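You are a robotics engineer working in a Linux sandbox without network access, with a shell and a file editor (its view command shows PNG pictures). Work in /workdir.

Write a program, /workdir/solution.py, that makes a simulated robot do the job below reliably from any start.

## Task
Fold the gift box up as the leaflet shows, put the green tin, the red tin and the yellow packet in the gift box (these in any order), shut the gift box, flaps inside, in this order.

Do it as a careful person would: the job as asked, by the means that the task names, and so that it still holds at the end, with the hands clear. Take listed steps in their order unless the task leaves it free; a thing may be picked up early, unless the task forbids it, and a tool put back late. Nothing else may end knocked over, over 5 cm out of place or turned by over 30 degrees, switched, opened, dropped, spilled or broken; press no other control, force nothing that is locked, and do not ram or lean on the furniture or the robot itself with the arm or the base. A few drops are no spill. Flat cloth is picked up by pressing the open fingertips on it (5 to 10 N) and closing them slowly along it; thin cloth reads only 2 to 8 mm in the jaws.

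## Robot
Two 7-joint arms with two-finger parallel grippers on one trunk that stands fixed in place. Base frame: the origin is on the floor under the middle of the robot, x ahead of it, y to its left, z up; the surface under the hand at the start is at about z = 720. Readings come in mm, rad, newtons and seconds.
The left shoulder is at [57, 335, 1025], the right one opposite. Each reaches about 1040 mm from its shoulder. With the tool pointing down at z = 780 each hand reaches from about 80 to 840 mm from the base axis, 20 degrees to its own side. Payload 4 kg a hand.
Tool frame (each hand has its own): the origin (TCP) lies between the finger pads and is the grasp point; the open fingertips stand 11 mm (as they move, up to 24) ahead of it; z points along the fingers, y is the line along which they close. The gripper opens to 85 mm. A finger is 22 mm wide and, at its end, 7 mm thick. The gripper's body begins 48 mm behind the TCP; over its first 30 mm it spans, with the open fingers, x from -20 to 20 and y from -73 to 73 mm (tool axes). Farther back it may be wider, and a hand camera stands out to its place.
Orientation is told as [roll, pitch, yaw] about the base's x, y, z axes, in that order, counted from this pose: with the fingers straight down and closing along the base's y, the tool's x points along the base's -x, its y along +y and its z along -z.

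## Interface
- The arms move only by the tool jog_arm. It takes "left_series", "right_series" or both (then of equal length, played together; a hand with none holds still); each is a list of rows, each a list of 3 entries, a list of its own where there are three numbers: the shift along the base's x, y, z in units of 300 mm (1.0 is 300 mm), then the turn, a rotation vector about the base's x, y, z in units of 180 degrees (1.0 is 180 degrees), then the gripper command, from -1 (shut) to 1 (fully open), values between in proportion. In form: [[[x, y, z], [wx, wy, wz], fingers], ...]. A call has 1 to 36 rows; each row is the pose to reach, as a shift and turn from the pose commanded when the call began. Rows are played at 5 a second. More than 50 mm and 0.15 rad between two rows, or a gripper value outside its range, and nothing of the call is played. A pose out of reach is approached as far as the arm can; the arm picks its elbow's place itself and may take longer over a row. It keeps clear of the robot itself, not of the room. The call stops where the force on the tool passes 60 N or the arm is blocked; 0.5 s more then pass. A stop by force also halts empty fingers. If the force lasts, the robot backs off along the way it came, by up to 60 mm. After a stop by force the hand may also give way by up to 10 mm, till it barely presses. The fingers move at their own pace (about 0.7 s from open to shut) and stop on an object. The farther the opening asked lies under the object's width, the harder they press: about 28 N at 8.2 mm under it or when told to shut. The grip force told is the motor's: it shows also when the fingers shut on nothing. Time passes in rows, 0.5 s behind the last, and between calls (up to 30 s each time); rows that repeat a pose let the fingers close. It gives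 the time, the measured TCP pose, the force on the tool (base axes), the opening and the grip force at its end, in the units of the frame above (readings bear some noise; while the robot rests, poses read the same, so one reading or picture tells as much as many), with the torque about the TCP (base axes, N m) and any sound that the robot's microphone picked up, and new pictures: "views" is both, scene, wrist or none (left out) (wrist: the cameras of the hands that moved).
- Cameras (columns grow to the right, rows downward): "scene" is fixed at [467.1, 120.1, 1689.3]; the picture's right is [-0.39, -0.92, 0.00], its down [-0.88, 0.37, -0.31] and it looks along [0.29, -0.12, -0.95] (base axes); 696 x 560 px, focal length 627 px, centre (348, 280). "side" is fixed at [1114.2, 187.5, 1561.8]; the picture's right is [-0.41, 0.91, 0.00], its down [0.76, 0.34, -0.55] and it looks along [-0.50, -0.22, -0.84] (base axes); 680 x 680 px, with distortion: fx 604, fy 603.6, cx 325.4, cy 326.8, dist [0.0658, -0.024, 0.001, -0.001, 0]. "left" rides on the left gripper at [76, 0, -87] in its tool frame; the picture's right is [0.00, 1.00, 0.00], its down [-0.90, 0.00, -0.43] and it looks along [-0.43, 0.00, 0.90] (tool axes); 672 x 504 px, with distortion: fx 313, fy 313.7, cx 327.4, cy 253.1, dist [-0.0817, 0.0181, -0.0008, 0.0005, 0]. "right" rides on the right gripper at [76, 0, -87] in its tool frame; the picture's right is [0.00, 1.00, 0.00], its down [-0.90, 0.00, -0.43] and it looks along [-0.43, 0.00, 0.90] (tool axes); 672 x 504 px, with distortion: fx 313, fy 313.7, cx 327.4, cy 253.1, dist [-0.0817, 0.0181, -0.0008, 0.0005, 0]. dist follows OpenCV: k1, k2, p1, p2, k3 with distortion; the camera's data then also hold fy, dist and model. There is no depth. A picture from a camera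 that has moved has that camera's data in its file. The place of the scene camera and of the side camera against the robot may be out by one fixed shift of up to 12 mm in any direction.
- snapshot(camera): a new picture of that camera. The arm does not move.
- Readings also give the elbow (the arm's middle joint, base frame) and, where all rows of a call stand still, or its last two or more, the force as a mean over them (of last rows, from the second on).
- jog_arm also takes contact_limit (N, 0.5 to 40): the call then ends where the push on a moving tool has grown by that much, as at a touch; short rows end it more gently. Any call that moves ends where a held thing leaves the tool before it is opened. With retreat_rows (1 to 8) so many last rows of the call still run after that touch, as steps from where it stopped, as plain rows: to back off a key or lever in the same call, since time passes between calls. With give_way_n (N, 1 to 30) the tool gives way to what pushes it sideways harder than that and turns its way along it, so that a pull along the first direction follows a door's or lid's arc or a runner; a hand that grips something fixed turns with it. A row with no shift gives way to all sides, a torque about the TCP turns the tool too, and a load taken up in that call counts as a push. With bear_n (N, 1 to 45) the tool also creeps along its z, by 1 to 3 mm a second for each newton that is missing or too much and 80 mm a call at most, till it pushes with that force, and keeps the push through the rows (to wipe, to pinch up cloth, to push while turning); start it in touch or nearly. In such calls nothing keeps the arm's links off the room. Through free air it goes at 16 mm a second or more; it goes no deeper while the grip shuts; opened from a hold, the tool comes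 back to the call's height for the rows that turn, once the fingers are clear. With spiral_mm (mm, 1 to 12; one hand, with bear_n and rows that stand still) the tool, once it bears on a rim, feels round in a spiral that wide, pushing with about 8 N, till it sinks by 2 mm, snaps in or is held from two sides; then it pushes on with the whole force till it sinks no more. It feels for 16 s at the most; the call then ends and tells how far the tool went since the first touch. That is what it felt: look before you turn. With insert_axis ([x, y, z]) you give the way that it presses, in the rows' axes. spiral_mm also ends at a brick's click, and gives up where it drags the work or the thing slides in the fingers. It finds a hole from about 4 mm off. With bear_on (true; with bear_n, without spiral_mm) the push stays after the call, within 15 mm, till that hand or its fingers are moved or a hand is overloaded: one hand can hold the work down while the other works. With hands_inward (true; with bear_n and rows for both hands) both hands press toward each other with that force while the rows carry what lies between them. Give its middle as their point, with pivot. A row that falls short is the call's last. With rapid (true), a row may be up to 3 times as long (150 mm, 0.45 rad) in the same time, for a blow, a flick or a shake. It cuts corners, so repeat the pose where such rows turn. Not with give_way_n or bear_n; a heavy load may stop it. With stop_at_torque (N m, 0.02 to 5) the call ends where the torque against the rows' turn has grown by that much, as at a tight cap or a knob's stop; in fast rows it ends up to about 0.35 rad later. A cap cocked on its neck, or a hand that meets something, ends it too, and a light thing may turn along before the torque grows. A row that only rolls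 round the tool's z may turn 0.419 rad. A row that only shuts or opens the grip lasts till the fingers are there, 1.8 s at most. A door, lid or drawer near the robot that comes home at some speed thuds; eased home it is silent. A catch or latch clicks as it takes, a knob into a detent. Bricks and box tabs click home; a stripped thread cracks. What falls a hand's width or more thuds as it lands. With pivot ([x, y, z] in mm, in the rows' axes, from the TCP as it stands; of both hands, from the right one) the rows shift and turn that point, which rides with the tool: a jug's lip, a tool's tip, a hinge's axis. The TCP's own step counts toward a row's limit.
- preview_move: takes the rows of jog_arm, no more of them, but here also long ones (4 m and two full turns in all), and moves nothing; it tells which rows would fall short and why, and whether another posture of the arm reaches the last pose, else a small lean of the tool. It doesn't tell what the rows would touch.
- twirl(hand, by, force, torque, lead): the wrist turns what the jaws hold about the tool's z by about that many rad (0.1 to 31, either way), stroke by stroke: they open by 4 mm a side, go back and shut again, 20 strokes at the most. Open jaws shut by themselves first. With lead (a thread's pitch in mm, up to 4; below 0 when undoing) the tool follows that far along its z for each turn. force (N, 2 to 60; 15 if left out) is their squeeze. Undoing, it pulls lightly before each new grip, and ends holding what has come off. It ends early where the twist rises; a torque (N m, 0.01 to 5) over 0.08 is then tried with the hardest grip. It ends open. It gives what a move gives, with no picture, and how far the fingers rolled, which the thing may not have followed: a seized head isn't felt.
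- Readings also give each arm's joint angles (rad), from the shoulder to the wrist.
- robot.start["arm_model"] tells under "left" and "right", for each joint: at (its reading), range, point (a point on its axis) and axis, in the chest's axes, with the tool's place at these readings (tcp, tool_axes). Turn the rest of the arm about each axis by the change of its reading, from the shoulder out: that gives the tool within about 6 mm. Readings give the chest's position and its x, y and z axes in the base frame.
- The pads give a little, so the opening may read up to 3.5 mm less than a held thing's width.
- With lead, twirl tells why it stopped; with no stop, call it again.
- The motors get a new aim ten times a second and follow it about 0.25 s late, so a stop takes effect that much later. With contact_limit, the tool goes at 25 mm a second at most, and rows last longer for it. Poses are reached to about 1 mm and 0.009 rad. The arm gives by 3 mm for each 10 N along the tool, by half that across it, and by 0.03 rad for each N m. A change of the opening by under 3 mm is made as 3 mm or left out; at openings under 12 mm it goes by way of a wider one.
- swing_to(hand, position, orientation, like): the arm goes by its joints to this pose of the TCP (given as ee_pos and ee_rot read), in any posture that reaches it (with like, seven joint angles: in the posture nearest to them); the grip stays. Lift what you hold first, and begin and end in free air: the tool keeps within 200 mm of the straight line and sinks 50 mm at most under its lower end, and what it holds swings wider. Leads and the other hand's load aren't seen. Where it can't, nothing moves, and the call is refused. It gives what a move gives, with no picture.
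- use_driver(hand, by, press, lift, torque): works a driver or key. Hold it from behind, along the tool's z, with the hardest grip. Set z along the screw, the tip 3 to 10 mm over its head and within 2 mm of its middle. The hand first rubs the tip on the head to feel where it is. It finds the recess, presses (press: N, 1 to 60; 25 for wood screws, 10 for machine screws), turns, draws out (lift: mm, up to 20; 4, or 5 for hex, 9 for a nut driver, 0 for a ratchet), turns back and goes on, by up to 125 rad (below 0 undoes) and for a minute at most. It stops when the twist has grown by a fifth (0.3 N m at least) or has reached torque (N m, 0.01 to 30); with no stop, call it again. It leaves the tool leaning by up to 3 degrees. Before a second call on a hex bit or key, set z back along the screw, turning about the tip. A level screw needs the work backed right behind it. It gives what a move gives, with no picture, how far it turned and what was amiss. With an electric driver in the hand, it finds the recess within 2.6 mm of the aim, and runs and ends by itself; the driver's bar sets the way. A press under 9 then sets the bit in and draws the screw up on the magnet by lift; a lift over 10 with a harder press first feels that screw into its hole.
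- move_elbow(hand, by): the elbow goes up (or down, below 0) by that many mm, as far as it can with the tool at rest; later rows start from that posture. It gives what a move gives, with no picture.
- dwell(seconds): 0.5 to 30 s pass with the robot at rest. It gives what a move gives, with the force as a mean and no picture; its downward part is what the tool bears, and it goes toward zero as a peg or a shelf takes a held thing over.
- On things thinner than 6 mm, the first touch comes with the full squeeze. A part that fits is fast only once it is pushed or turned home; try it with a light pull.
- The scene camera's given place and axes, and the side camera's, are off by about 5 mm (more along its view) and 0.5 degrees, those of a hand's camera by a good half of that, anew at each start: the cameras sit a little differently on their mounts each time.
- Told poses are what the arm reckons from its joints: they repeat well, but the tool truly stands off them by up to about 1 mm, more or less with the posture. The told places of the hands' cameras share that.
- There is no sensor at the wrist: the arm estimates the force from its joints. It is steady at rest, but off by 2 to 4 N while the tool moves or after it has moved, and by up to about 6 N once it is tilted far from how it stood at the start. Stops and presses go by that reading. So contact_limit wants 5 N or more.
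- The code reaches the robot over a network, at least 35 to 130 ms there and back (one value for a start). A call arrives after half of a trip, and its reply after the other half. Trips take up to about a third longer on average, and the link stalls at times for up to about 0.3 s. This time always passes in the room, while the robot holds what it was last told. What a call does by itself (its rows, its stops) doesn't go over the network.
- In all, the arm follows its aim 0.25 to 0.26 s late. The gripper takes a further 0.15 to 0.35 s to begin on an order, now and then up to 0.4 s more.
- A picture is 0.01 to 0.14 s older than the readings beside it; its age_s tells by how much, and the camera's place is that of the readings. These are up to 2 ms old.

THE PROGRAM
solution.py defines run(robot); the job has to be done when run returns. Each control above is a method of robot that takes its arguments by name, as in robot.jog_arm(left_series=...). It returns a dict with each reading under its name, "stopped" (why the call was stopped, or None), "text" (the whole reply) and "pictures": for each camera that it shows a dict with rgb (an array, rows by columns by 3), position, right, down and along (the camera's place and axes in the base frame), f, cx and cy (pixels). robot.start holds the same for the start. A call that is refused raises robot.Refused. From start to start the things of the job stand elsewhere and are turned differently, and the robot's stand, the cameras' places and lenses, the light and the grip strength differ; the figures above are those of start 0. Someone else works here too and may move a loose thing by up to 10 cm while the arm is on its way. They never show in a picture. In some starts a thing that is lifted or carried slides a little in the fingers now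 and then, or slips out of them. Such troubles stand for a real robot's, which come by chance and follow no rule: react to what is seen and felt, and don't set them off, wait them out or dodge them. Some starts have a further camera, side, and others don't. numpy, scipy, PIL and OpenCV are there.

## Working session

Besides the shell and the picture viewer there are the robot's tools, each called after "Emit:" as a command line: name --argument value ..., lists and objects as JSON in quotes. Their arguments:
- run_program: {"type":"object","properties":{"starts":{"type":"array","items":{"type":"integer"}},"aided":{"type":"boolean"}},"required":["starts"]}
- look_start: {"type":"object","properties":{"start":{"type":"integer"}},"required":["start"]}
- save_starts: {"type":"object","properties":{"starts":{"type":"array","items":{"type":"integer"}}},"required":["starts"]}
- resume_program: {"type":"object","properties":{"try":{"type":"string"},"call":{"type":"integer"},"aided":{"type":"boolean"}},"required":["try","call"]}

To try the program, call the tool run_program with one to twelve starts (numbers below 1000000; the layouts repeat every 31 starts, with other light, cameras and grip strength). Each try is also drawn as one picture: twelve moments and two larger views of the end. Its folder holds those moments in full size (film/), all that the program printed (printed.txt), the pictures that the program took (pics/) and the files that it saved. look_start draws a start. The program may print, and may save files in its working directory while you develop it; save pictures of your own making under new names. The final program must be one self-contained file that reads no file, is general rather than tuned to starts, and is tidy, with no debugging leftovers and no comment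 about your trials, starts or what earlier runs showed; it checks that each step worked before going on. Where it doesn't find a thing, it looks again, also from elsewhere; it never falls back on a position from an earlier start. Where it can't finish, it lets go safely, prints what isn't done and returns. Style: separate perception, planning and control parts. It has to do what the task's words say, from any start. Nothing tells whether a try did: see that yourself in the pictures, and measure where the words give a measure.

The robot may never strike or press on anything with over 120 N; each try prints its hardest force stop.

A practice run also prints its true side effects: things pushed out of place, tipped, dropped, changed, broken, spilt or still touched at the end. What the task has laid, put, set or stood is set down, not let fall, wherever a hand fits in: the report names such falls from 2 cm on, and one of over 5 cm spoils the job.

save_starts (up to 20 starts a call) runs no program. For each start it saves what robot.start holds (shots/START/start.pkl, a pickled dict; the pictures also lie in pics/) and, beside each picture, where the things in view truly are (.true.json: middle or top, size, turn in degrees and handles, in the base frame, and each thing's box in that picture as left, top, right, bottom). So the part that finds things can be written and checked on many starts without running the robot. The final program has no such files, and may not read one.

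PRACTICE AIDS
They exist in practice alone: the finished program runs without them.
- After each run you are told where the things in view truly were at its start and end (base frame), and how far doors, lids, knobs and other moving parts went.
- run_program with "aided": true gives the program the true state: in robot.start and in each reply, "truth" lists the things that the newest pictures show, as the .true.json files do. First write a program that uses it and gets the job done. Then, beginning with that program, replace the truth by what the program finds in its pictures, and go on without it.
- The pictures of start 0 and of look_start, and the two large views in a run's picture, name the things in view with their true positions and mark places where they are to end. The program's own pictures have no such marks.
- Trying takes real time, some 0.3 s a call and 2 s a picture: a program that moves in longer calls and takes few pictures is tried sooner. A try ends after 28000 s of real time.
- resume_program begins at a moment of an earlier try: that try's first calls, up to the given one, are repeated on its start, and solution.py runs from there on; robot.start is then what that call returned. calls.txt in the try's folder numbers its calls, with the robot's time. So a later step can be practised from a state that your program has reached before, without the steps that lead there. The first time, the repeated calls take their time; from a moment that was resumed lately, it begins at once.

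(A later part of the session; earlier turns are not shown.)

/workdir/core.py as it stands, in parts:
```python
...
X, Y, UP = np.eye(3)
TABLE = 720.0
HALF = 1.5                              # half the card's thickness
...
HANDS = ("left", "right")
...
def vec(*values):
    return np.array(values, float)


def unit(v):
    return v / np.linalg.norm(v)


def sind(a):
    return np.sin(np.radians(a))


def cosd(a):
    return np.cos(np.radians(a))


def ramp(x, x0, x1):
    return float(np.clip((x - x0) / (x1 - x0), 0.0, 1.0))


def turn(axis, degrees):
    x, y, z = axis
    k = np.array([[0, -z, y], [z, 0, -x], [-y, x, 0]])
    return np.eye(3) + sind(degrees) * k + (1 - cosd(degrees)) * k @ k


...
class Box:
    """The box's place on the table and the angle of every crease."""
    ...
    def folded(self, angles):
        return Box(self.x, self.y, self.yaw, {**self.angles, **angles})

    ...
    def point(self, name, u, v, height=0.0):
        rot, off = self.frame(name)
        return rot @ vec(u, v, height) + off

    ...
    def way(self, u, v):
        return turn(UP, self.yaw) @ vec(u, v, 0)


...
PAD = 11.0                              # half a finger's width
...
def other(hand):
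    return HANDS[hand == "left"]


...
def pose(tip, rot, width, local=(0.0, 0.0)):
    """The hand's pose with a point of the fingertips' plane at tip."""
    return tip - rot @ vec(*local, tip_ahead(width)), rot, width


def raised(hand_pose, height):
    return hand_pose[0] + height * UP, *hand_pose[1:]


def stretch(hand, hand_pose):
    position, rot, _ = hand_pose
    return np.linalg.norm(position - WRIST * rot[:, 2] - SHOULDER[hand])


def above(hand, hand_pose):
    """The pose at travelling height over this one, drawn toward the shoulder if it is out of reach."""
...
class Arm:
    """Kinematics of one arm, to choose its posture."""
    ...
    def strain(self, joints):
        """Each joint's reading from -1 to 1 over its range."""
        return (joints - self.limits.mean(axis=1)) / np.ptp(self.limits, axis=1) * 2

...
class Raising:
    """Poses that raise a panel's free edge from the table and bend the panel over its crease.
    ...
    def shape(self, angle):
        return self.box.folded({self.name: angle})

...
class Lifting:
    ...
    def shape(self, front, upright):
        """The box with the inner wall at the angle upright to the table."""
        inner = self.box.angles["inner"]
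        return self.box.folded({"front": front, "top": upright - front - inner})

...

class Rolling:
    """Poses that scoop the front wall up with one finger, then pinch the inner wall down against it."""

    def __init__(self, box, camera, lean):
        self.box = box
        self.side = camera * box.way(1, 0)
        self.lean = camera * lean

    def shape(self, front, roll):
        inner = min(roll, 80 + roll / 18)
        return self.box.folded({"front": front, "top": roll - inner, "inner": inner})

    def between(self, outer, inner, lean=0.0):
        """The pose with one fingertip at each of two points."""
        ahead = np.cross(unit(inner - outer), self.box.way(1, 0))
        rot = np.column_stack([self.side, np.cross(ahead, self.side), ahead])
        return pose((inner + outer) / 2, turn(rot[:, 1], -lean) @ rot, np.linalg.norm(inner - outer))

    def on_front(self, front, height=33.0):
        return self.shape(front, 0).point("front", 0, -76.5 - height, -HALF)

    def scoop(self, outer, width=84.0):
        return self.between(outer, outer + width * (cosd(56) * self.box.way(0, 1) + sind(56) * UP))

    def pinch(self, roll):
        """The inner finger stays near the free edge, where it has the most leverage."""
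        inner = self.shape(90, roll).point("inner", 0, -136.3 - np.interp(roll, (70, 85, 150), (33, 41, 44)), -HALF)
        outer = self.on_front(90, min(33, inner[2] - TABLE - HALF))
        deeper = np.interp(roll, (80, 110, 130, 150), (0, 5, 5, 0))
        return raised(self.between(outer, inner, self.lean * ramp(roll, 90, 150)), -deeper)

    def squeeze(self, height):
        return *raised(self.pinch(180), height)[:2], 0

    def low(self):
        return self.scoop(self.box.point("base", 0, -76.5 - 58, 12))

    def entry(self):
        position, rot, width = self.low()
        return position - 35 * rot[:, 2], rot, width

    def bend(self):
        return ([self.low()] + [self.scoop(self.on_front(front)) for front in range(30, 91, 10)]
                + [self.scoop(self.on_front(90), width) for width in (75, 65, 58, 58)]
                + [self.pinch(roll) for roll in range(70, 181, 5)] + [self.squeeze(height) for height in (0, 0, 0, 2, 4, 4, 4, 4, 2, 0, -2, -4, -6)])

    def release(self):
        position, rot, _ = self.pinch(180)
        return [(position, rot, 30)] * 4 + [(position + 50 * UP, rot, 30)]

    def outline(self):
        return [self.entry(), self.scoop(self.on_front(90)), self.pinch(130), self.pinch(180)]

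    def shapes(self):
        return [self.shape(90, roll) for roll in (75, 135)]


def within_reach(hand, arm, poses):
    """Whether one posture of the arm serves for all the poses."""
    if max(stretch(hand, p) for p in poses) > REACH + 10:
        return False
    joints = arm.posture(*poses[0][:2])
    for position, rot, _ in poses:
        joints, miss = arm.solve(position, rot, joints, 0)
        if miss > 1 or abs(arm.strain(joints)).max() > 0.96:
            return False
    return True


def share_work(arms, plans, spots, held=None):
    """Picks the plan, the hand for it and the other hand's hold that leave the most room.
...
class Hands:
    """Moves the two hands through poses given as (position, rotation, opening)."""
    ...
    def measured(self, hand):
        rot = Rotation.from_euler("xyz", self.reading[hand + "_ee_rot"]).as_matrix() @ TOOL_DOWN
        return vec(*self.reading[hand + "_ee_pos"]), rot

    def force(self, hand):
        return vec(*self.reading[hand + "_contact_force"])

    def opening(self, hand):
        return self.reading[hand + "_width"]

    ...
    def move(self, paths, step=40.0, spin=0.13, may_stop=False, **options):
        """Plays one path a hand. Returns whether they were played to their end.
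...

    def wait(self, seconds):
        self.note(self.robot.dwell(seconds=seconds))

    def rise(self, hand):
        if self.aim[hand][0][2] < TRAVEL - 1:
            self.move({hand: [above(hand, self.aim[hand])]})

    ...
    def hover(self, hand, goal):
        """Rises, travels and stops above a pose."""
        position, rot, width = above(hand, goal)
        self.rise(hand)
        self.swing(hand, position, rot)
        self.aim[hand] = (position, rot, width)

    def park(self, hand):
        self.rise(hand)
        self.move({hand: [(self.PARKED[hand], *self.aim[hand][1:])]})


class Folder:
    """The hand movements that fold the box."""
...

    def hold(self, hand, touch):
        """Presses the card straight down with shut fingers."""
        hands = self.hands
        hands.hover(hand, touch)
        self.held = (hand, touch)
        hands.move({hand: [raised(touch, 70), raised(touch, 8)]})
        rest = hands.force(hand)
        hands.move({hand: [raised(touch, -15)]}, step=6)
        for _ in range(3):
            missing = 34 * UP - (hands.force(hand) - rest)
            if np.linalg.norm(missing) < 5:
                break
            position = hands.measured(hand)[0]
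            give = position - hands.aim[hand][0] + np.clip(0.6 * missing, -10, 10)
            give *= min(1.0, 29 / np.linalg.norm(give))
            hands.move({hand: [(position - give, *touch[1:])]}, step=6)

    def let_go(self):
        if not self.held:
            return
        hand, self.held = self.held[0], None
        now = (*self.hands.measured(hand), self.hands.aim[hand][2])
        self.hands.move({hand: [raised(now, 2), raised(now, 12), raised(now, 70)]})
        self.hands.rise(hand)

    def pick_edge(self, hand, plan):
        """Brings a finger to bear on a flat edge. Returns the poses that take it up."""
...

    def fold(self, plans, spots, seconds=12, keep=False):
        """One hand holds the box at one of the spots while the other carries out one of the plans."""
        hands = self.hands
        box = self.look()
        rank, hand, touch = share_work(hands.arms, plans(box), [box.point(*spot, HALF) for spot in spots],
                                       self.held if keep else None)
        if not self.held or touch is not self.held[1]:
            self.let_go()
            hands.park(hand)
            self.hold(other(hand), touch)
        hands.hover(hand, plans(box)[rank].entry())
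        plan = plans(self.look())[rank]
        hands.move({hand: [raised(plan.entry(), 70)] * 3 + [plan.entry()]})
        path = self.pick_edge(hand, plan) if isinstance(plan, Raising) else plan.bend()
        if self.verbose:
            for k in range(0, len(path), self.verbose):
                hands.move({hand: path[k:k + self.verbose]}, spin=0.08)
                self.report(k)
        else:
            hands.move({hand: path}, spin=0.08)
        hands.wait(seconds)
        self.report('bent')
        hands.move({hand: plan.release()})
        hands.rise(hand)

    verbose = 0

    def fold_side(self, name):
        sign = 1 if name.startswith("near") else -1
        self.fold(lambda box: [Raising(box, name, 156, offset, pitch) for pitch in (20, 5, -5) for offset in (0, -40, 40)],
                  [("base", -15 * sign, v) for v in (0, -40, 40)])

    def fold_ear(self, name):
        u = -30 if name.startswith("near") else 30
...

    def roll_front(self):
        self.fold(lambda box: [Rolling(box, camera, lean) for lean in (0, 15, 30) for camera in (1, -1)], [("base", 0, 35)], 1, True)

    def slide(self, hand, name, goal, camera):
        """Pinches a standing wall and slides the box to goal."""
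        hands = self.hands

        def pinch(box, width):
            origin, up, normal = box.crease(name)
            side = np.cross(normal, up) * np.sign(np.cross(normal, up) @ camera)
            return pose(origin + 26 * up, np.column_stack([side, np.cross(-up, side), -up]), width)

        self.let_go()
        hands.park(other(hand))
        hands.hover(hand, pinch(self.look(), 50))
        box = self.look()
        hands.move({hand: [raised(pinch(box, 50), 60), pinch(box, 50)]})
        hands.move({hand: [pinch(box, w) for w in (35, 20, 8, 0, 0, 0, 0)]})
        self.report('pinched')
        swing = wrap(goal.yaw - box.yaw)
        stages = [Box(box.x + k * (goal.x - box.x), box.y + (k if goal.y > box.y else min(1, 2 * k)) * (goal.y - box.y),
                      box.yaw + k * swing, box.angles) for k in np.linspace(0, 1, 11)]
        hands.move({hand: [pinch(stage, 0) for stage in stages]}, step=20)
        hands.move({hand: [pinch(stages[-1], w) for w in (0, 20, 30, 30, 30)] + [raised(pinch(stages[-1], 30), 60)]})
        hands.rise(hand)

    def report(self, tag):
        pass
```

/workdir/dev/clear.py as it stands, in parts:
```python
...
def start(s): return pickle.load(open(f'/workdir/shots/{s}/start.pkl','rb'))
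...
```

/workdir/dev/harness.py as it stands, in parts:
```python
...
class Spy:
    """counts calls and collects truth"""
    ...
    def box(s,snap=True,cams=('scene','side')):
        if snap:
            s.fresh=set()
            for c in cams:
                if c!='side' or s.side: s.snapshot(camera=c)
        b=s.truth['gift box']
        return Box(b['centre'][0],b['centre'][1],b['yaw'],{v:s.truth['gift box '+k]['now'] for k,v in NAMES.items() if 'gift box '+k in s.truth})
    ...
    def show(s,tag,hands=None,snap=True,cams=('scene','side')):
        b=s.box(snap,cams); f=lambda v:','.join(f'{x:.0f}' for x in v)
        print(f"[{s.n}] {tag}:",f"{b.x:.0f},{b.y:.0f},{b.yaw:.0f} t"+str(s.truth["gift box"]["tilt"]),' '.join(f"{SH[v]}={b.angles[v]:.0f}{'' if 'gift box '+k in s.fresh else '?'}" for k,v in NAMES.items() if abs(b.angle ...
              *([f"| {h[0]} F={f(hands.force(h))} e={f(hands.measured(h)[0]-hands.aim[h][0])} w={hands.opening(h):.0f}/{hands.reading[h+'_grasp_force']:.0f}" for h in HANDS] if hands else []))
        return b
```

```bash
cd /workdir; for r in 035 036 037; do echo == $r; tail -n 32 runs/${r}_start26/printed.txt | cut -c1-220; done; sed -n '195,250p' runs/037_start26/calls.txt | cut -c1-150 | head -20
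```

```text
== 035
share 28 (1, 'left') [ 468. -285.  749.] lean 30.0
[210] 0: 474,-240,180 t0 front=47 top=52 inner=2 | l F=-1,4,-3 e=-0,0,-1 w=85/2 | r F=-2,-0,38 e=0,0,14 w=0/15
[213] 4: 475,-240,180 t0 front=84 top=52 inner=2 | l F=-1,6,0 e=0,2,0 w=85/2 | r F=-2,0,38 e=0,0,14 w=0/15
[216] 8: 475,-240,180 t0 front=86 top=52 inner=2 | l F=-1,3,0 e=0,1,1 w=59/1 | r F=-2,-0,38 e=0,0,14 w=0/14
[219] 12: 475,-240,180 t0 front=89 top=73 inner=4 | l F=-2,1,0 e=0,0,-0 w=53/0 | r F=-3,-0,39 e=0,0,14 w=0/13
[222] 16: 475,-240,180 t0 front=90 top=90 inner=8 | l F=0,1,3 e=0,0,2 w=48/1 | r F=-2,0,38 e=0,0,14 w=0/14
[225] 20: 475,-240,180 t0 front=90 top=98 inner=22 | l F=1,2,5 e=0,1,2 w=42/2 | r F=-2,-0,39 e=0,0,14 w=0/14
[226] STOP stopped in row 4 (left hand): the held thing left the tool; the commanded pose is now the measured one
[229] 24: 475,-240,180 t0 front=90 top=98 inner=39 | l F=0,0,1 e=0,0,0 w=35/3 | r F=-2,-3,40 e=1,-1,14 w=0/15
[232] 28: 475,-240,180 t0 front=90 top=98 inner=60 | l F=0,3,7 e=1,-0,6 w=23/5 | r F=-2,-3,40 e=1,-1,14 w=0/15
[235] 32: 475,-240,180 t0 front=89 top=97 inner=63 | l F=0,-1,13 e=0,-5,9 w=22/19 | r F=-2,-3,40 e=1,-1,14 w=0/14
[238] 36: 475,-240,180 t0 front=89 top=96 inner=64 | l F=3,-3,6 e=1,-4,5 w=21/19 | r F=-2,-2,40 e=1,-1,14 w=0/14
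[241] 40: 475,-240,180 t0 front=89 top=96 inner=64 | l F=2,-2,9 e=1,-4,7 w=21/19 | r F=-2,-2,40 e=1,-1,14 w=0/14
[244] 44: 475,-240,180 t0 front=89 top=96 inner=64 | l F=-1,1,20 e=1,-4,15 w=21/19 | r F=-1,-2,40 e=1,-1,14 w=0/14
[247] bent: 475,-240,180 t0 front=89 top=95 inner=65 | l F=-2,1,20 e=1,-4,15 w=21/23 | r F=-1,-2,39 e=1,-1,14 w=0/14
[251] rolled: 475,-240,180 t0 front=52 top=57 inner=37
[255] free: 475,-240,180 t0 front=52 top=57 inner=37
== 036
[ 474.6 -166.4  755.2] [ 474.6 -171.4  764.2] [[ 1.   -0.    0.01]
 [-0.   -1.   -0.02]
 [ 0.01  0.02 -1.  ]]
[237] up: 475,-240,180 t0 front=89 top=96 inner=64 | l F=5,-6,-2 e=-0,-5,-1 w=21/20 | r F=-2,-2,40 e=1,-1,14 w=0/14
[239] w2: 475,-240,180 t0 front=89 top=96 inner=65 | l F=4,-5,-2 e=-0,-4,-1 w=21/18 | r F=-2,-2,40 e=1,-1,14 w=0/14
[241] w0: 475,-239,180 t0 front=89 top=94 inner=67 | l F=5,-5,-1 e=-0,-4,-1 w=21/22 | r F=-2,-1,40 e=1,-0,14 w=0/15
[243] w2: 475,-239,180 t0 front=89 top=93 inner=68 | l F=5,-5,-2 e=-0,-4,-1 w=21/23 | r F=-2,-1,40 e=1,-0,14 w=0/14
[245] up more: 474,-239,-180 t0 front=89 top=77 inner=93 | l F=4,-3,-6 e=-1,-1,-4 w=16/19 | r F=-2,-0,40 e=1,0,14 w=0/14
[247] up more: 474,-238,-180 t1 front=90 top=70 inner=110 back=1 | l F=1,-0,-12 e=-2,2,-6 w=9/20 | r F=-3,-0,42 e=1,1,15 w=0/14
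[249] push: 474,-238,-179 t0 front=90 top=70 inner=110 | l F=2,-6,-11 e=-2,-5,-3 w=10/20 | r F=-2,1,40 e=1,1,14 w=0/14
[251] push: 473,-235,-179 t0 front=90 top=70 inner=110 | l F=2,-13,-12 e=-4,-9,-3 w=10/21 | r F=-2,3,40 e=1,4,14 w=0/14
[253] back: 475,-236,-180 t0 front=90 top=70 inner=110 | l F=-4,10,0 e=-1,4,2 w=9/21 | r F=-1,3,39 e=1,3,14 w=0/14
[255] down: 475,-237,-180 t0 front=90 top=71 inner=109 | l F=-8,15,16 e=-1,3,12 w=9/20 | r F=-0,1,38 e=2,2,14 w=0/14
== 037
[ 473.14705849 -165.03173556  744.100636  ]
[249] down z=767.2: 474,-238,-180 t0 front=90 top=71 inner=109 | l F=2,3,-7 e=0,1,-1 w=9/20 | r F=-2,-0,40 e=1,1,15 w=0/14
[251] lean z=765.4: 474,-238,-180 t0 front=90 top=71 inner=109 | l F=3,2,-3 e=1,1,0 w=9/20 | r F=-2,-0,40 e=1,1,15 w=0/14
[253] lean z=763.8: 474,-238,-180 t0 front=90 top=71 inner=109 | l F=4,2,0 e=1,1,1 w=9/20 | r F=-2,-0,40 e=1,1,15 w=0/14
[255] lean z=762.5: 474,-238,-180 t0 front=90 top=72 inner=108 | l F=3,5,4 e=1,1,4 w=9/20 | r F=-2,-0,40 e=1,1,15 w=0/14
[257] press z=762.0: 474,-238,-180 t0 front=90 top=74 inner=106 | l F=-0,9,16 e=1,1,11 w=10/20 | r F=-2,-0,40 e=1,1,15 w=0/14
[258] heard: click, click
[259] press z=758.0: 474,-238,-180 t0 front=90 top=81 inner=100 | l F=-2,10,23 e=1,1,15 w=10/21 | r F=-2,-0,39 e=1,1,15 w=0/14
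[261] press z=751.5: 474,-238,-180 t0 front=90 top=81 inner=99 | l F=-2,9,25 e=1,1,16 w=10/20 | r F=-2,-1,39 e=1,1,15 w=0/14
[263] press z=750.3: 474,-239,-180 t0 front=90 top=85 inner=95 | l F=-3,12,34 e=1,1,21 w=10/20 | r F=-2,-0,39 e=1,1,15 w=0/14
[265] ease z=750.9: 474,-239,-180 t0 front=90 top=85 inner=94 | l F=-2,2,0 e=1,0,22 w=10/0 | r F=-2,-0,40 e=1,1,15 w=0/14
[267] up z=759.9: 474,-239,-180 t0 front=90 top=87 inner=93 | l F=-2,2,-0 e=-1,1,-1 w=10/0 | r F=-2,-0,40 e=1,1,15 w=0/14
[269] open z=760.4: 474,-238,-180 t0 front=90 top=87 inner=93 | l F=-2,2,-1 e=-2,1,-1 w=30/0 | r F=-2,-0,40 e=1,1,15 w=0/15
[271] away z=800.2: 474,-238,-180 t0 front=90 top=87 inner=93 | l F=-1,0,0 e=-2,1,-1 w=30/0 | r F=-2,-0,40 e=1,1,15 w=0/14
[275] free: 474,-238,-180 t0 front=90 top=87 inner=93
195 430.8 s jog_arm
196 430.8 s snapshot
197 430.9 s snapshot
198 431.0 s snapshot
199 431.1 s snapshot
200 437.2 s jog_arm
201 440.0 s swing_to
202 441.5 s jog_arm
203 442.9 s jog_arm
204 449.0 s swing_to
205 449.1 s snapshot
206 449.2 s snapshot
207 450.9 s jog_arm
208 452.3 s jog_arm
209 452.4 s snapshot
210 452.6 s snapshot
211 454.0 s jog_arm
212 454.0 s snapshot
213 454.1 s snapshot
214 455.5 s jog_arm
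```

```bash
cd /workdir; cat > solution.py <<'EOF'
import sys; sys.path.insert(0,'/workdir/dev')
from harness import *
def run(robot):
    spy=Spy(robot,247); hands=Hands(spy); f=Folder(hands,lambda: spy.box())
    p,R,w=hands.aim['right']; hands.aim['right']=(p-vec(1,1,15),R,0)
    p,R,w=hands.aim['left']; hands.aim['left']=(p-vec(-2,2,-6),R,0)
    tip=p+R[:,2]*24; tip[2]-=2; print(tip)
    def go(tag,lean,dz,w=0):
        P=raised(pose(tip,turn(Y,-lean)@R,10),dz)
        hands.move({'left':[(*P[:2],w)]*3},step=5,spin=0.08); spy.show(tag+f' z={hands.measured("left")[0][2]:.1f}',hands,cams=('side',))
    try:
        go('down',0,0)
        for dz in (-10,-16,-22,-28,-34): go('press',0,dz)
        go('ease',0,-34,11)
        go('up',0,0,11); go('open',0,0,30); go('away',0,40,30)
    except Trouble as e: print('TROUBLE',e,[hands.arms[h].strain(vec(*hands.reading[h+'_joint angles'])).round(2) for h in HANDS])
EOF
```

```text
(no output)
```

Emit:
resume_program --try "036_start26" --call 247 --aided true

```text
start 26: the program ran to its end; ended at 496 s after 20 calls; force stops 0; side effects: gift box is still touched; picture: runs/038_start26/film.png
truly, at the start (base frame, mm): gift box middle [486.0, -71.0, 721.0], turned 175.0 degrees; green tin middle [678.0, 298.0, 735.0], turned -55.0 degrees; gift box inside top [486.0, -72.0, 723.0], turned 175.0 degrees; red tin middle [600.0, 244.0, 735.0], turned -55.0 degrees; yellow packet middle [518.0, 187.0, 735.0], turned -55.0 degrees; narrow parts board middle [596.0, 241.0, 723.0], turned -55.0 degrees; gift box left side middle [599.0, -81.0, 721.0], turned to -0.0 degrees (shut 90.0, open 0.0); gift box back wall middle [477.0, -174.0, 721.0], turned to -0.0 degrees (shut 90.0, open 0.0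); gift box left back ear middle [590.0, -183.0, 721.0], turned to 0.0 degrees (shut 90.0, open 0.0); gift box front wall middle [496.0, 32.0, 721.0], turned to -0.0 degrees (shut 90.0, open 0.0); gift box inner wall middle [501.0, 91.0, 721.0], turned to -0.0 degrees (shut 90.0, open 0.0); gift box left front ear middle [608.0, 21.0, 721.0], turned to -0.0 degrees (shut 90.0, open 0.0); gift box right side middle [374.0, -60.0, 721.0], turned to -0.0 degrees (shut 90.0, open 0.0); gift box lid middle [468.0, -271.0, 721.0], turned to 0.0 degrees (shut 90.0, open 0.0); gift box right back ear middle [365.0, -162.0, 721.0], turned to 0.0 degrees (shut 90.0, open 0.0); gift box left lid wing middle [569.0, -284.0, 721.0], turned to 0.0 degrees (shut 90.0, open 0.0)
truly, at the end (base frame, mm): gift box middle [475.0, -239.0, 721.0], turned -180.0 degrees; green tin middle [678.0, 298.0, 735.0], turned -55.0 degrees; gift box inside top [475.0, -240.0, 723.0], turned -180.0 degrees; red tin middle [600.0, 244.0, 735.0], turned -55.0 degrees; yellow packet middle [518.0, 187.0, 735.0], turned -55.0 degrees; gift box wall top middle [474.0, -165.0, 775.0], turned to 81.9 degrees (shut 90.0, open 0.0); gift box right back ear middle [418.0, -313.0, 748.0], turned to 88.5 degrees (shut 90.0, open 0.0); gift box inner wall middle [474.0, -169.0, 749.0], turned to 97.2 degrees (shut 90.0, open 0.0); gift box front wall middle [474.0, -162.0, 748.0], turned to 89.5 degrees (shut 90.0, open 0.0); gift box back wall middle [475.0, -342.0, 721.0], turned to 0.3 degrees (shut 90.0, open 0.0); gift box left back ear middle [532.0, -311.0, 748.0], turned to 90.3 degrees (shut 90.0, open 0.0); gift box right front ear middle [417.0, -165.0, 748.0], turned to 89.6 degrees (shut 90.0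, open 0.0); gift box left front ear middle [532.0, -165.0, 748.0], turned to 89.6 degrees (shut 90.0, open 0.0); gift box right side middle [388.0, -239.0, 748.0], turned to 89.9 degrees (shut 90.0, open 0.0); gift box left side middle [561.0, -238.0, 748.0], turned to 89.9 degrees (shut 90.0, open 0.0); gift box lid middle [476.0, -440.0, 722.0], turned to -0.3 degrees (shut 90.0, open 0.0)
truly, parts that move: gift box left side turns from 90 (shut) to 0 (open) degrees: -0 at the start, -0 to 89.9 on the way, 89.9 at the end; gift box back wall turns from 90 (shut) to 0 (open) degrees: -0 at the start, -0 to 1.3 on the way, 0.3 at the end; gift box left back ear turns from 90 (shut) to 0 (open) degrees: 0 at the start, 0 to 90.3 on the way, 90.3 at the end; gift box front wall turns from 90 (shut) to 0 (open) degrees: -0 at the start, -0 to 90.2 on the way, 89.5 at the end; gift box inner wall turns from 90 (shut) to 0 (open) degrees: -0 at the start, -0 to 110 on the way, 97.2 at the end; gift box left front ear turns from 90 (shut) to 0 (open) degrees: -0 at the start, -0 to 89.7 on the way, 89.6 at the end; gift box right side turns from 90 (shut) to 0 (open) degrees: -0 at the start, -0 to 89.9 on the way, 89.9 at the end; gift box lid turns from 90 (shut) to 0 (open) degrees: 0 at the start, -0.3 to 0 on the way, -0.3 at the end
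[ 473.14705849 -165.03173556  744.100636  ]
[249] down z=767.2: 474,-238,-180 t0 front=90 top=71 inner=109 | l F=3,2,-8 e=0,1,-1 w=9/20 | r F=-2,-0,40 e=1,1,15 w=0/14
[251] press z=767.2: 474,-238,-180 t0 front=90 top=71 inner=109 | l F=-2,7,7 e=0,1,9 w=9/20 | r F=-2,-0,40 e=1,1,15 w=0/14
[253] press z=766.6: 474,-238,-180 t0 front=90 top=76 inner=104 | l F=-5,10,17 e=0,1,14 w=10/21 | r F=-2,-0,39 e=1,1,15 w=0/15
[254] heard: click, click
[255] press z=764.3: 474,-239,-180 t0 front=90 top=80 inner=100 | l F=-5,12,21 e=1,1,18 w=10/21 | r F=-1,-1,39 e=1,1,15 w=0/14
[257] press z=758.4: 475,-239,-180 t0 front=90 top=80 inner=100 | l F=-5,12,22 e=2,1,18 w=10/21 | r F=-2,-1,39 e=1,1,15 w=0/14
[259] press z=752.4: 475,-239,-180 t0 front=90 top=81 inner=99 | l F=-4,11,22 e=3,1,18 w=9/21 | r F=-2,-1,39 e=1,1,15 w=0/14
[261] ease z=752.2: 475,-239,-180 t0 front=90 top=81 inner=98 | l F=0,0,-1 e=3,0,18 w=10/0 | r F=-2,-0,40 e=1,1,15 w=0/14
[263] up z=767.4: 475,-239,-180 t0 front=90 top=82 inner=97 | l F=0,-0,-1 e=-2,0,-1 w=10/0 | r F=-2,-0,40 e=1,1,15 w=0/14
[265] open z=767.0: 475,-239,-180 t0 front=90 top=82 inner=97 | l F=0,1,-1 e=-2,1,-1 w=30/0 | r F=-2,-0,40 e=1,1,15 w=0/14
[267] away z=807.0: 475,-239,-180 t0 front=90 top=82 inner=97 | l F=-1,1,-1 e=-2,1,-1 w=30/0 | r F=-2,-0,40 e=1,1,15 w=0/15
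```

```bash
cd /workdir
python - <<'EOF'
s=open('core.py').read()
a=s.index("    def pinch(self, roll):"); b=s.index("def within_reach")
s=s[:a]+'''    def pinch(self, roll):
        """The inner finger stays near the free edge, where it has the most leverage."""
        depth = np.interp(roll, (70, 85, 130, 160), (33, 41, 42, 37))
        inner = self.shape(90, roll).point("inner", 0, -136.3 - depth, -HALF)
        outer = self.on_front(90, min(33, inner[2] - TABLE - HALF))
        deeper = np.interp(roll, (80, 110, 130, 150), (0, 5, 5, 0))
        return raised(self.between(outer, inner, self.lean * ramp(roll, 90, 150)), -deeper)

    def on_both(self, height, lean=None, width=0.0):
        """The fingers on the doubled wall, with their tips at a height over the table."""
        outer = self.on_front(90, height - HALF)
        position, rot, _ = self.between(outer, outer + self.box.way(0, 9.6), self.lean if lean is None else lean)
        return position, rot, width

    def drawn_up(self, height):
        """The tabs stand on the floor before their slots. Drawn up, the inner wall swings in over them."""
        return self.on_both(20 + height)

    def pressed(self, height, width=0.0):
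        """The hand lies so far over that its palm bears on the wall's top."""
        return self.on_both(height, self.camera * 47, width)

    def low(self):
        return self.scoop(self.box.point("base", 0, -76.5 - 58, 12))

    def entry(self):
        position, rot, width = self.low()
        return position - 35 * rot[:, 2], rot, width

    def bend(self):
        return ([self.low()] + [self.scoop(self.on_front(front)) for front in range(30, 91, 10)]
                + [self.scoop(self.on_front(90), width) for width in (75, 65, 58, 58)]
                + [self.pinch(roll) for roll in range(70, 161, 5)] + [self.drawn_up(h) for h in (0, 0, 0, 4, 8, 12, 12)])

    def release(self):
        return [self.pressed(16, 11)] + [self.pressed(24, 30)] * 3 + [self.pressed(80, 30)]

    def outline(self):
        return [self.entry(), self.scoop(self.on_front(90)), self.pinch(130), self.drawn_up(0), self.pressed(12)]

    def shapes(self):
        return [self.shape(90, roll) for roll in (75, 135)]


'''+s[b:]
s=s.replace('''    """Poses that scoop the front wall up with one finger, then pinch the inner wall down against it."""

    def __init__(self, box, camera, lean):
        self.box = box
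''','''    """Poses that scoop the front wall up with one finger, then pinch the inner wall down against it."""

    def __init__(self, box, camera, lean):
        self.box, self.camera = box, camera
''')
a=s.index("    def hold(self, hand, touch):"); b=s.index("    def let_go(self):")
s=s[:a]+'''    def hold(self, hand, touch):
        """Presses the card straight down with shut fingers."""
        self.hands.hover(hand, touch)
        self.held = (hand, touch)
        self.hands.move({hand: [raised(touch, 70), raised(touch, 8)]})
        self.hands.press(hand, raised(touch, -15), 34)

'''+s[b:]
s=s.replace('''    def wait(self, seconds):''','''    def press(self, hand, goal, newtons):
        """Goes down to a pose that lies in the work, then corrects it till the hand pushes straight down that hard."""
        rest = self.force(hand)
        self.move({hand: [goal]}, step=6)
        for _ in range(3):
            missing = newtons * UP - (self.force(hand) - rest)
            if np.linalg.norm(missing) < 5:
                break
            position = self.measured(hand)[0]
            give = position - self.aim[hand][0] + np.clip(0.6 * missing, -10, 10)
            give *= min(1.0, 29 / np.linalg.norm(give))
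            self.move({hand: [(position - give, *goal[1:])]}, step=6)

    def wait(self, seconds):''')
a=s.index("    def fold(self, plans"); b=s.index("    verbose = 0")
s=s[:a]+'''    def take_places(self, plans, spots, keep=False):
        """One hand holds the box at one of the spots, the other goes to begin one of the plans. Returns the latter two."""
        hands = self.hands
        box = self.look()
        rank, hand, touch = share_work(hands.arms, plans(box), [box.point(*spot, HALF) for spot in spots],
                                       self.held if keep else None)
        if not self.held or touch is not self.held[1]:
            self.let_go()
            hands.park(hand)
            self.hold(other(hand), touch)
        hands.hover(hand, plans(box)[rank].entry())
        plan = plans(self.look())[rank]
        hands.move({hand: [raised(plan.entry(), 70)] * 3 + [plan.entry()]})
        return hand, plan

    def fold(self, plans, spots, seconds=12, keep=False):
        """Bends a crease, keeps it bent for some seconds so that it sets, and lets it spring back."""
        hands = self.hands
        hand, plan = self.take_places(plans, spots, keep)
        path = self.pick_edge(hand, plan) if isinstance(plan, Raising) else plan.bend()
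        if self.verbose:
            for k in range(0, len(path), self.verbose):
                hands.move({hand: path[k:k + self.verbose]}, spin=0.08)
                self.report(k)
        else:
            hands.move({hand: path}, spin=0.08)
        hands.wait(seconds)
        self.report('bent')
        hands.move({hand: plan.release()})
        hands.rise(hand)

'''+s[b:]
a=s.index("    def roll_front(self):"); b=s.index("    def slide(")
s=s[:a]+'''    def roll_front(self):
        """Rolls the inner wall over and presses its tabs home. Returns whether both clicked."""
        hands = self.hands
        hand, plan = self.take_places(lambda box: [Rolling(box, camera, lean) for lean in (0, 15, 30) for camera in (-1, 1)],
                                      [("base", 0, 35)], True)
        clicks = hands.clicks
        hands.move({hand: plan.bend()}, spin=0.08)
        self.report('drawn')
        for height in (16, 20, 24):
            if hands.opening(hand) > 12:
                hands.move({hand: [plan.drawn_up(height)] * 3})
                self.report('drawn more')
        hands.move({hand: [plan.pressed(24)]}, spin=0.08)
        self.report('leaned')
        hands.press(hand, plan.pressed(-4), 34)
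        self.report('pressed')
        hands.move({hand: plan.release()})
        hands.rise(hand)
        return hands.clicks >= clicks + 2

    def fold_wing(self, name):
        u = -25 if name.startswith("near") else 25
        self.fold(lambda box: [Raising(box, name, 168, 0, pitch) for pitch in (20, 5, -5)],
                  [("lid", u, 205), ("lid", 1.8 * u, 190), ("lid", 1.8 * u, 160)])

    def fold_flap(self):
        self.fold(lambda box: [Raising(box, "flap", 176, 0, pitch) for pitch in (20, 5, -5)],
                  [("lid", 0, 170), ("lid", 0, 150)])

'''+s[b:]
s=s.replace("def take_places(self, plans, spots, keep=False):","def take_places(self, plans, spots, keep=False):")
open('core.py','w').write(s)
EOF
cat dev/t4.py; sed -n 1,68p dev/clear.py | grep -n "def "
```

```text
import sys,time; sys.path.insert(0,'/workdir/dev')
from clear import *
np.set_printoptions(precision=2,suppress=True,linewidth=150)
st=start(26); arms={h:Arm(st,h) for h in HANDS}
print(arms['left'].limits.T)
box=Box(474,-240,180,{'near side':89,'far side':88,'front':28,'top':53})
def follow(arm,q,K):
    for p,R,w in K:
        for _ in range(6):
            tcp,now,points,axes=arm.forward(q)
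            e=np.r_[(p-tcp)/1000,rotvec(R@now.T)]
            J=np.vstack([np.cross(axes,tcp-points).T/1000,axes.T])
            q=q+0.5*J.T@np.linalg.solve(J@J.T+1e-4*np.eye(6),e)
        yield q
for lean in (0,15,30):
  for cam in (1,-1):
    plan=Rolling(box,cam,lean); hand='left'; arm=arms[hand]
    K=[above(hand,plan.entry()),plan.entry()]+plan.bend()
    q=arm.posture(*K[0][:2]); Q=list(follow(arm,q,K))
    print(lean,cam,round(max(stretch(hand,p) for p in K)),within_reach(hand,arm,K),arm.strain(q),arm.strain(Q[-14]),arm.strain(Q[-1]))
print()
for lean in (0,15,30):
  for cam in (1,-1):
    plan=Rolling(box,cam,lean); K=plan.outline(); K=[above(hand,K[0]),*K,above(hand,K[-1])]
    q=arm.posture(*K[0][:2]); out=[]
    for p,R,w in K:
        q,m=arm.solve(p,R,q,0); out.append(f"{m:.0f}/{arm.strain(q)[6]:.2f}/{arm.strain(q)[2]:.2f}")
    print(lean,cam,within_reach(hand,arm,K),out)
plan=Rolling(box,1,30); K=[above(hand,plan.entry()),plan.entry()]+plan.bend()
q=arm.posture(*K[0][:2])
for k,q in list(zip(K,follow(arm,q,K)))[::3]: print(k[0].round(),k[1][:,2],k[1][:,0],round(k[2]),q)
q=arm.posture(*K[0][:2])
for k in plan.outline():
    q,m=arm.solve(*k[:2],q,0); print(k[0].round(),k[1][:,2],q,m)
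5:def boxpts(x,y,z,s=4.):
11:def grip_pts(w):
25:def hand_pts(P):
28:def seg(a,b,n=14): return a+np.linspace(0,1,n)[:,None]*(b-a)
29:def arm_spheres(arm,q):
33:def pair(Pl,Pr,arms=None,ql=None,qr=None):
43:def panel_pts(name):
49:def card(P,box,skip=(),lim=15):
60:def start(s): return pickle.load(open(f'/workdir/shots/{s}/start.pkl','rb'))
61:def truth(s):
67:def tbox(s):
```

```bash
cd /workdir; cat > dev/t5.py <<'EOF'
import sys,time; sys.path.insert(0,'/workdir/dev')
from clear import *
np.set_printoptions(precision=2,suppress=True,linewidth=150)
st=start(26); arms={h:Arm(st,h) for h in HANDS}
for x,y in ((474,-240),(530,-220),(590,-220),(590,-255)):
  box=Box(x,y,180,{'near side':89,'far side':88,'front':28,'top':53})
  out=[]
  for lean in (0,15,30):
    for cam in (-1,1):
      plan=Rolling(box,cam,lean); hand='left'; arm=arms[hand]
      K=[above(hand,plan.entry()),plan.entry()]+plan.bend()+[plan.on_both(24,cam*l) for l in (20,35,47)]+[plan.pressed(-4)]
      W=plan.outline(); W=[above(hand,W[0]),*W,above(hand,W[-1])]
      out.append((lean,cam,round(max(stretch(hand,p) for p in K)),within_reach(hand,arm,K),within_reach(hand,arm,W)))
  print(x,y,out)
print(plan.pressed(12))
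EOF
python dev/t5.py
```

```text
474 -240 [(0, -1, 666, True, True), (0, 1, 666, False, False), (15, -1, 631, True, True), (15, 1, 631, False, False), (30, -1, 600, True, True), (30, 1, 600, False, True)]
530 -220 [(0, -1, 688, True, True), (0, 1, 688, False, False), (15, -1, 649, True, True), (15, 1, 649, False, False), (30, -1, 614, True, True), (30, 1, 614, False, False)]
590 -220 [(0, -1, 731, False, False), (0, 1, 731, False, False), (15, -1, 689, True, True), (15, 1, 689, False, False), (30, -1, 651, True, True), (30, 1, 651, False, False)]
590 -255 [(0, -1, 755, False, False), (0, 1, 755, False, False), (15, -1, 715, True, True), (15, 1, 715, False, False), (30, -1, 678, True, True), (30, 1, 678, False, False)]
(array([ 572.24, -181.8 ,  748.57]), array([[-0.68,  0.  ,  0.73],
       [ 0.  ,  1.  , -0.  ],
       [-0.73,  0.  , -0.68]]), 0.0)
```

```bash
cd /workdir; python - <<'EOF'
s=open('core.py').read()
s=s.replace('''    def __init__(self, box, camera, lean):
        self.box, self.camera = box, camera
        self.side = camera * box.way(1, 0)
        self.lean = camera * lean
''','''    def __init__(self, box, lean):
        self.box, self.lean = box, lean
        self.side = box.way(-1, 0)
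''')
s=s.replace('''        return pose((inner + outer) / 2, turn(rot[:, 1], -lean) @ rot, np.linalg.norm(inner - outer))''','''        return pose((inner + outer) / 2, turn(rot[:, 1], lean) @ rot, np.linalg.norm(inner - outer))''')
s=s.replace("self.on_both(height, self.camera * 47, width)","self.on_both(height, 47, width)")
s=s.replace("[Rolling(box, camera, lean) for lean in (0, 15, 30) for camera in (-1, 1)]","[Rolling(box, lean) for lean in (0, 15, 30)]")
s=s.replace('''        hand, plan = self.take_places(lambda box: [Rolling(box, lean) for lean in (0, 15, 30)],
                                      [("base", 0, 35)], True)''','''        hand, plan = self.take_places(lambda box: [Rolling(box, lean) for lean in (0, 15, 30)], [("base", 0, 35)], True)''')
open('core.py','w').write(s)
EOF
python -c "
from core import *
print(Rolling(Box(500,-220,180),15).pressed(12))"
cat > solution.py <<'EOF'
import sys; sys.path.insert(0,'/workdir/dev')
from harness import *
def run(robot):
    spy=Spy(robot,197); hands=Hands(spy); f=Folder(hands,lambda: spy.box())
    f.report=lambda tag: spy.show(str(tag),hands)
    try:
        print('locked',f.roll_front()); f.let_go(); b=spy.show('free')
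        f.slide('left','front',Box(b.x,-110,180),-X); spy.show('slid')
        f.fold_wing('near wing'); spy.show('NW')
        f.fold_wing('far wing'); spy.show('FW')
        f.fold_flap(); f.let_go(); spy.show('flap')
    except Trouble as e: print('TROUBLE',e,[hands.arms[h].strain(vec(*hands.reading[h+'_joint angles'])).round(2) for h in HANDS])
EOF
```

```text
(array([ 482.23528803, -146.8       ,  748.56586191]), array([[ 6.81998360e-01, -1.22464680e-16,  7.31353702e-01],
       [-8.35207109e-17, -1.00000000e+00, -8.95649970e-17],
       [ 7.31353702e-01,  0.00000000e+00, -6.81998360e-01]]), 0.0)
```

Emit:
resume_program --try "032_start26" --call 197 --aided true

```text
start 26: the program ran to its end; ended at 509 s after 58 calls; force stops 0; side effects: none; picture: runs/039_start26/film.png
truly, at the start (base frame, mm): gift box middle [486.0, -71.0, 721.0], turned 175.0 degrees; green tin middle [678.0, 298.0, 735.0], turned -55.0 degrees; gift box inside top [486.0, -72.0, 723.0], turned 175.0 degrees; red tin middle [600.0, 244.0, 735.0], turned -55.0 degrees; yellow packet middle [518.0, 187.0, 735.0], turned -55.0 degrees; narrow parts board middle [596.0, 241.0, 723.0], turned -55.0 degrees; gift box left side middle [599.0, -81.0, 721.0], turned to -0.0 degrees (shut 90.0, open 0.0); gift box back wall middle [477.0, -174.0, 721.0], turned to -0.0 degrees (shut 90.0, open 0.0); gift box left back ear middle [590.0, -183.0, 721.0], turned to 0.0 degrees (shut 90.0, open 0.0); gift box front wall middle [496.0, 32.0, 721.0], turned to -0.0 degrees (shut 90.0, open 0.0); gift box inner wall middle [501.0, 91.0, 721.0], turned to -0.0 degrees (shut 90.0, open 0.0); gift box left front ear middle [608.0, 21.0, 721.0], turned to -0.0 degrees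 (shut 90.0, open 0.0); gift box right side middle [374.0, -60.0, 721.0], turned to -0.0 degrees (shut 90.0, open 0.0); gift box lid middle [468.0, -271.0, 721.0], turned to 0.0 degrees (shut 90.0, open 0.0); gift box right back ear middle [365.0, -162.0, 721.0], turned to 0.0 degrees (shut 90.0, open 0.0); gift box left lid wing middle [569.0, -284.0, 721.0], turned to 0.0 degrees (shut 90.0, open 0.0)
truly, at the end (base frame, mm): gift box middle [475.0, -230.0, 722.0], turned -179.0 degrees; green tin middle [678.0, 298.0, 735.0], turned -55.0 degrees; gift box inside top [475.0, -232.0, 723.0], turned -179.0 degrees; red tin middle [600.0, 244.0, 735.0], turned -55.0 degrees; yellow packet middle [518.0, 187.0, 735.0], turned -55.0 degrees; gift box wall top middle [473.0, -121.0, 766.0], turned to 55.7 degrees (shut 90.0, open 0.0); gift box inner wall middle [473.0, -146.0, 779.0], turned to 52.2 degrees (shut 90.0, open 0.0); gift box front wall middle [473.0, -136.0, 742.0], turned to 50.5 degrees (shut 90.0, open 0.0); gift box left front ear middle [532.0, -154.0, 749.0], turned to 87.3 degrees (shut 90.0, open 0.0); gift box right front ear middle [416.0, -157.0, 748.0], turned to 88.0 degrees (shut 90.0, open 0.0); gift box lid flap middle [480.0, -525.0, 722.0], turned to 1.4 degrees (shut 90.0, open 0.0); gift box right lid wing middle [376.0, -436.0, 722.0], turned to -0.1 degrees (shut 90.0, open 0.0); gift box left side middle [562.0, -228.0, 748.0], turned to 88.0 degrees (shut 90.0, open 0.0); gift box right side middle [388.0, -232.0, 748.0], turned to 89.0 degrees (shut 90.0, open 0.0); gift box lid middle [478.0, -431.0, 722.0], turned to -0.1 degrees (shut 90.0, open 0.0); narrow parts board middle [596.0, 241.0, 723.0], turned -55.0 degrees
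truly, parts that move: gift box left side turns from 90 (shut) to 0 (open) degrees: -0 at the start, -0 to 90.6 on the way, 88 at the end; gift box back wall turns from 90 (shut) to 0 (open) degrees: -0 at the start, -1.3 to 3.9 on the way, 0.1 at the end; gift box left back ear turns from 90 (shut) to 0 (open) degrees: 0 at the start, 0 to 90.4 on the way, 89.9 at the end; gift box front wall turns from 90 (shut) to 0 (open) degrees: -0 at the start, -0 to 90.4 on the way, 50.5 at the end; gift box inner wall turns from 90 (shut) to 0 (open) degrees: -0 at the start, -0 to 98.2 on the way, 52.2 at the end; gift box left front ear turns from 90 (shut) to 0 (open) degrees: -0 at the start, -0 to 91.4 on the way, 87.3 at the end; gift box right side turns from 90 (shut) to 0 (open) degrees: -0 at the start, -0 to 91 on the way, 89 at the end; gift box lid turns from 90 (shut) to 0 (open) degrees: 0 at the start, -0.4 to 0 on the way, -0.1 at the end
share 30 (0, 'left') [ 468. -285.  749.] lean 30.0
[212] drawn: 474,-240,180 t0 front=89 top=96 inner=64 | l F=3,-5,-3 e=1,-3,-4 w=18/22 | r F=1,2,35 e=2,1,13 w=0/14
[215] drawn more: 473,-239,-180 t1 front=89 top=96 inner=64 back=2 | l F=2,-7,-5 e=-0,-3,-5 w=18/21 | r F=1,2,37 e=2,1,14 w=0/14
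[218] drawn more: 473,-239,-180 t3 front=89 top=95 inner=65 back=3 | l F=3,-7,-5 e=-1,-3,-5 w=18/21 | r F=1,2,39 e=2,1,14 w=0/14
[221] drawn more: 473,-239,-180 t4 front=89 top=94 inner=66 back=4 | l F=3,-9,-7 e=-1,-4,-6 w=18/20 | r F=0,2,40 e=2,2,15 w=0/14
[224] leaned: 474,-239,-180 t0 front=89 top=94 inner=68 | l F=-6,6,17 e=1,-2,13 w=18/21 | r F=2,4,33 e=2,1,13 w=0/14
[230] pressed: 474,-239,-180 t0 front=90 top=86 inner=77 | l F=-8,8,43 e=2,-5,28 w=24/24 | r F=2,3,32 e=2,1,13 w=0/15
locked False
[236] free: 473,-239,-180 t0 front=51 top=56 inner=52
[246] pinched: 474,-241,-180 t1 front=51 top=49 inner=73 back=-1 | l F=-2,-3,25 e=2,-7,18 w=39/23 | r F=1,1,1 e=0,0,0 w=0/17
[247] STOP stopped in row 7 (left hand): the held thing left the tool; the commanded pose is now the measured one
[253] slid: 475,-230,-179 t0 front=50 top=56 inner=52 flap=1
TROUBLE no way to hold the box while folding it [array([-0.1 ,  0.37, -0.34,  0.43,  0.06,  0.24,  0.84]), array([-0.45,  0.22, -0.18,  0.32, -0.09,  0.6 , -0.36])]
```

```bash
cd /workdir; python - <<'EOF'
s=open('core.py').read()
a=s.index("class Rolling:"); b=s.index("def within_reach")
s=s[:a]+'''class Rolling:
    """Poses that scoop the front wall up with one finger, then pinch the inner wall down against it.

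    The tabs drag over the floor to their slots. That takes the whole grip, so the inner finger goes
    down past the wall's free edge and pushes on the edge itself.
    """

    ALONG = -12.0
    DOUBLED = 9.6
    PALM_LEAN = 52.0

    def __init__(self, box, lean):
        self.box, self.lean = box, lean
        self.side = box.way(-1, 0)

    def shape(self, front, roll):
        inner = min(roll, 80 + roll / 18)
        return self.box.folded({"front": front, "top": roll - inner, "inner": inner})

    def between(self, outer, inner, lean=0.0):
        """The pose with one fingertip at each of two points."""
        ahead = np.cross(unit(inner - outer), self.box.way(1, 0))
        rot = np.column_stack([self.side, np.cross(ahead, self.side), ahead])
        return pose((inner + outer) / 2, turn(rot[:, 1], lean) @ rot, np.linalg.norm(inner - outer))

    def on_front(self, front, height=33.0):
        return self.shape(front, 0).point("front", self.ALONG, -76.5 - height, -HALF)

    def scoop(self, outer, width=84.0):
        return self.between(outer, outer + width * (cosd(56) * self.box.way(0, 1) + sind(56) * UP))

    def pinch(self, roll):
        """The inner finger stays near the free edge, where it has the most leverage."""
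        inner = self.shape(90, roll).point("inner", self.ALONG, -136.3 - np.interp(roll, (70, 85), (33, 41)), -HALF)
        outer = self.on_front(90, min(33, inner[2] - TABLE - HALF))
        return raised(self.between(outer, inner, self.lean * ramp(roll, 90, 130)), -5 * ramp(roll, 80, 110))

    def astride(self, height, width, lean=None):
        """The outer finger flat on the front wall, and the fingers' lowest corners at a height over the box's floor."""
        lean = self.lean if lean is None else lean
        outer = self.on_front(90, HALF + height + PAD * sind(lean))
        return *self.between(outer, outer + self.box.way(0, max(width, self.DOUBLED)), lean)[:2], width

    def pressed(self, height, width=0.0):
        """The hand lies so far over that its palm bears on the wall's top."""
        return self.astride(height, width, self.PALM_LEAN)

    def low(self):
        return self.scoop(self.box.point("base", self.ALONG, -76.5 - 58, 12))

    def entry(self):
        position, rot, width = self.low()
        return position - 35 * rot[:, 2], rot, width

    def bend(self):
        return ([self.low()] + [self.scoop(self.on_front(front)) for front in range(30, 91, 10)]
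                + [self.scoop(self.on_front(90), width) for width in (75, 65, 58, 58)]
                + [self.pinch(roll) for roll in range(70, 126, 5)]
                + [self.astride(height, 46) for height in (15, 10, 5, 0, -2)]
                + [self.astride(-1, width) for width in (41, 36, 31, 26, 21, 15, 0, 0, 0, 0)])

    def lean_over(self):
        return [self.astride(0, 0, lean) for lean in np.linspace(self.lean, self.PALM_LEAN, 12)]

    def release(self):
        return [self.pressed(8, 11)] + [self.pressed(14, 30)] * 3 + [self.pressed(75, 30)]

    def outline(self):
        return [self.entry(), self.scoop(self.on_front(90)), self.pinch(125), self.astride(0, 46), self.pressed(5)]

    def shapes(self):
        return [self.shape(90, roll) for roll in (75, 135)]


'''+s[b:]
a=s.index("        hands.move({hand: plan.bend()}, spin=0.08)\n        self.report('drawn')"); b=s.index("        self.report('pressed')")
s=s[:a]+'''        path = plan.bend()
        for a, b in ((0, -15), (-15, -10), (-10, -6), (-6, None)):
            hands.move({hand: path[a:b]}, spin=0.08)
            self.report(b)
        for height in (5, 10):
            if hands.opening(hand) > 12:
                hands.move({hand: [plan.astride(height, 0)] * 3})
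                self.report('drawn more')
        hands.move({hand: plan.lean_over()}, spin=0.08)
        self.report('leaned')
        hands.press(hand, plan.pressed(-12), 34)
'''+s[b:]
s=s.replace('''        rest = self.force(hand)
        self.move({hand: [goal]}, step=6)
''','''        self.move({hand: [goal]}, step=6)
''').replace("def press(self, hand, goal, newtons):","def press(self, hand, goal, newtons, rest):")
s=s.replace("self.hands.press(hand, raised(touch, -15), 34)","self.hands.press(hand, raised(touch, -15), 34, self.hands.force(hand))")
s=s.replace("hands.press(hand, plan.pressed(-12), 34)","hands.press(hand, plan.pressed(-12), 32, rest)")
s=s.replace("        clicks = hands.clicks\n","        clicks, rest = hands.clicks, hands.force(hand)\n")
open('core.py','w').write(s)
EOF
cat > solution.py <<'EOF'
import sys; sys.path.insert(0,'/workdir/dev')
from harness import *
def run(robot):
    spy=Spy(robot,197); hands=Hands(spy); f=Folder(hands,lambda: spy.box())
    f.report=lambda tag: spy.show(str(tag),hands)
    try:
        ok=f.roll_front(); print('locked',ok); f.let_go(); b=spy.show('free')
        if not ok: return
        f.slide('left','front',Box(b.x,-110,180),-X); spy.show('slid')
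        f.fold_wing('near wing'); spy.show('NW')
        f.fold_wing('far wing'); spy.show('FW')
        f.fold_flap(); f.let_go(); spy.show('flap')
    except Trouble as e: print('TROUBLE',e,[hands.arms[h].strain(vec(*hands.reading[h+'_joint angles'])).round(2) for h in HANDS])
EOF
```

```text
(no output)
```

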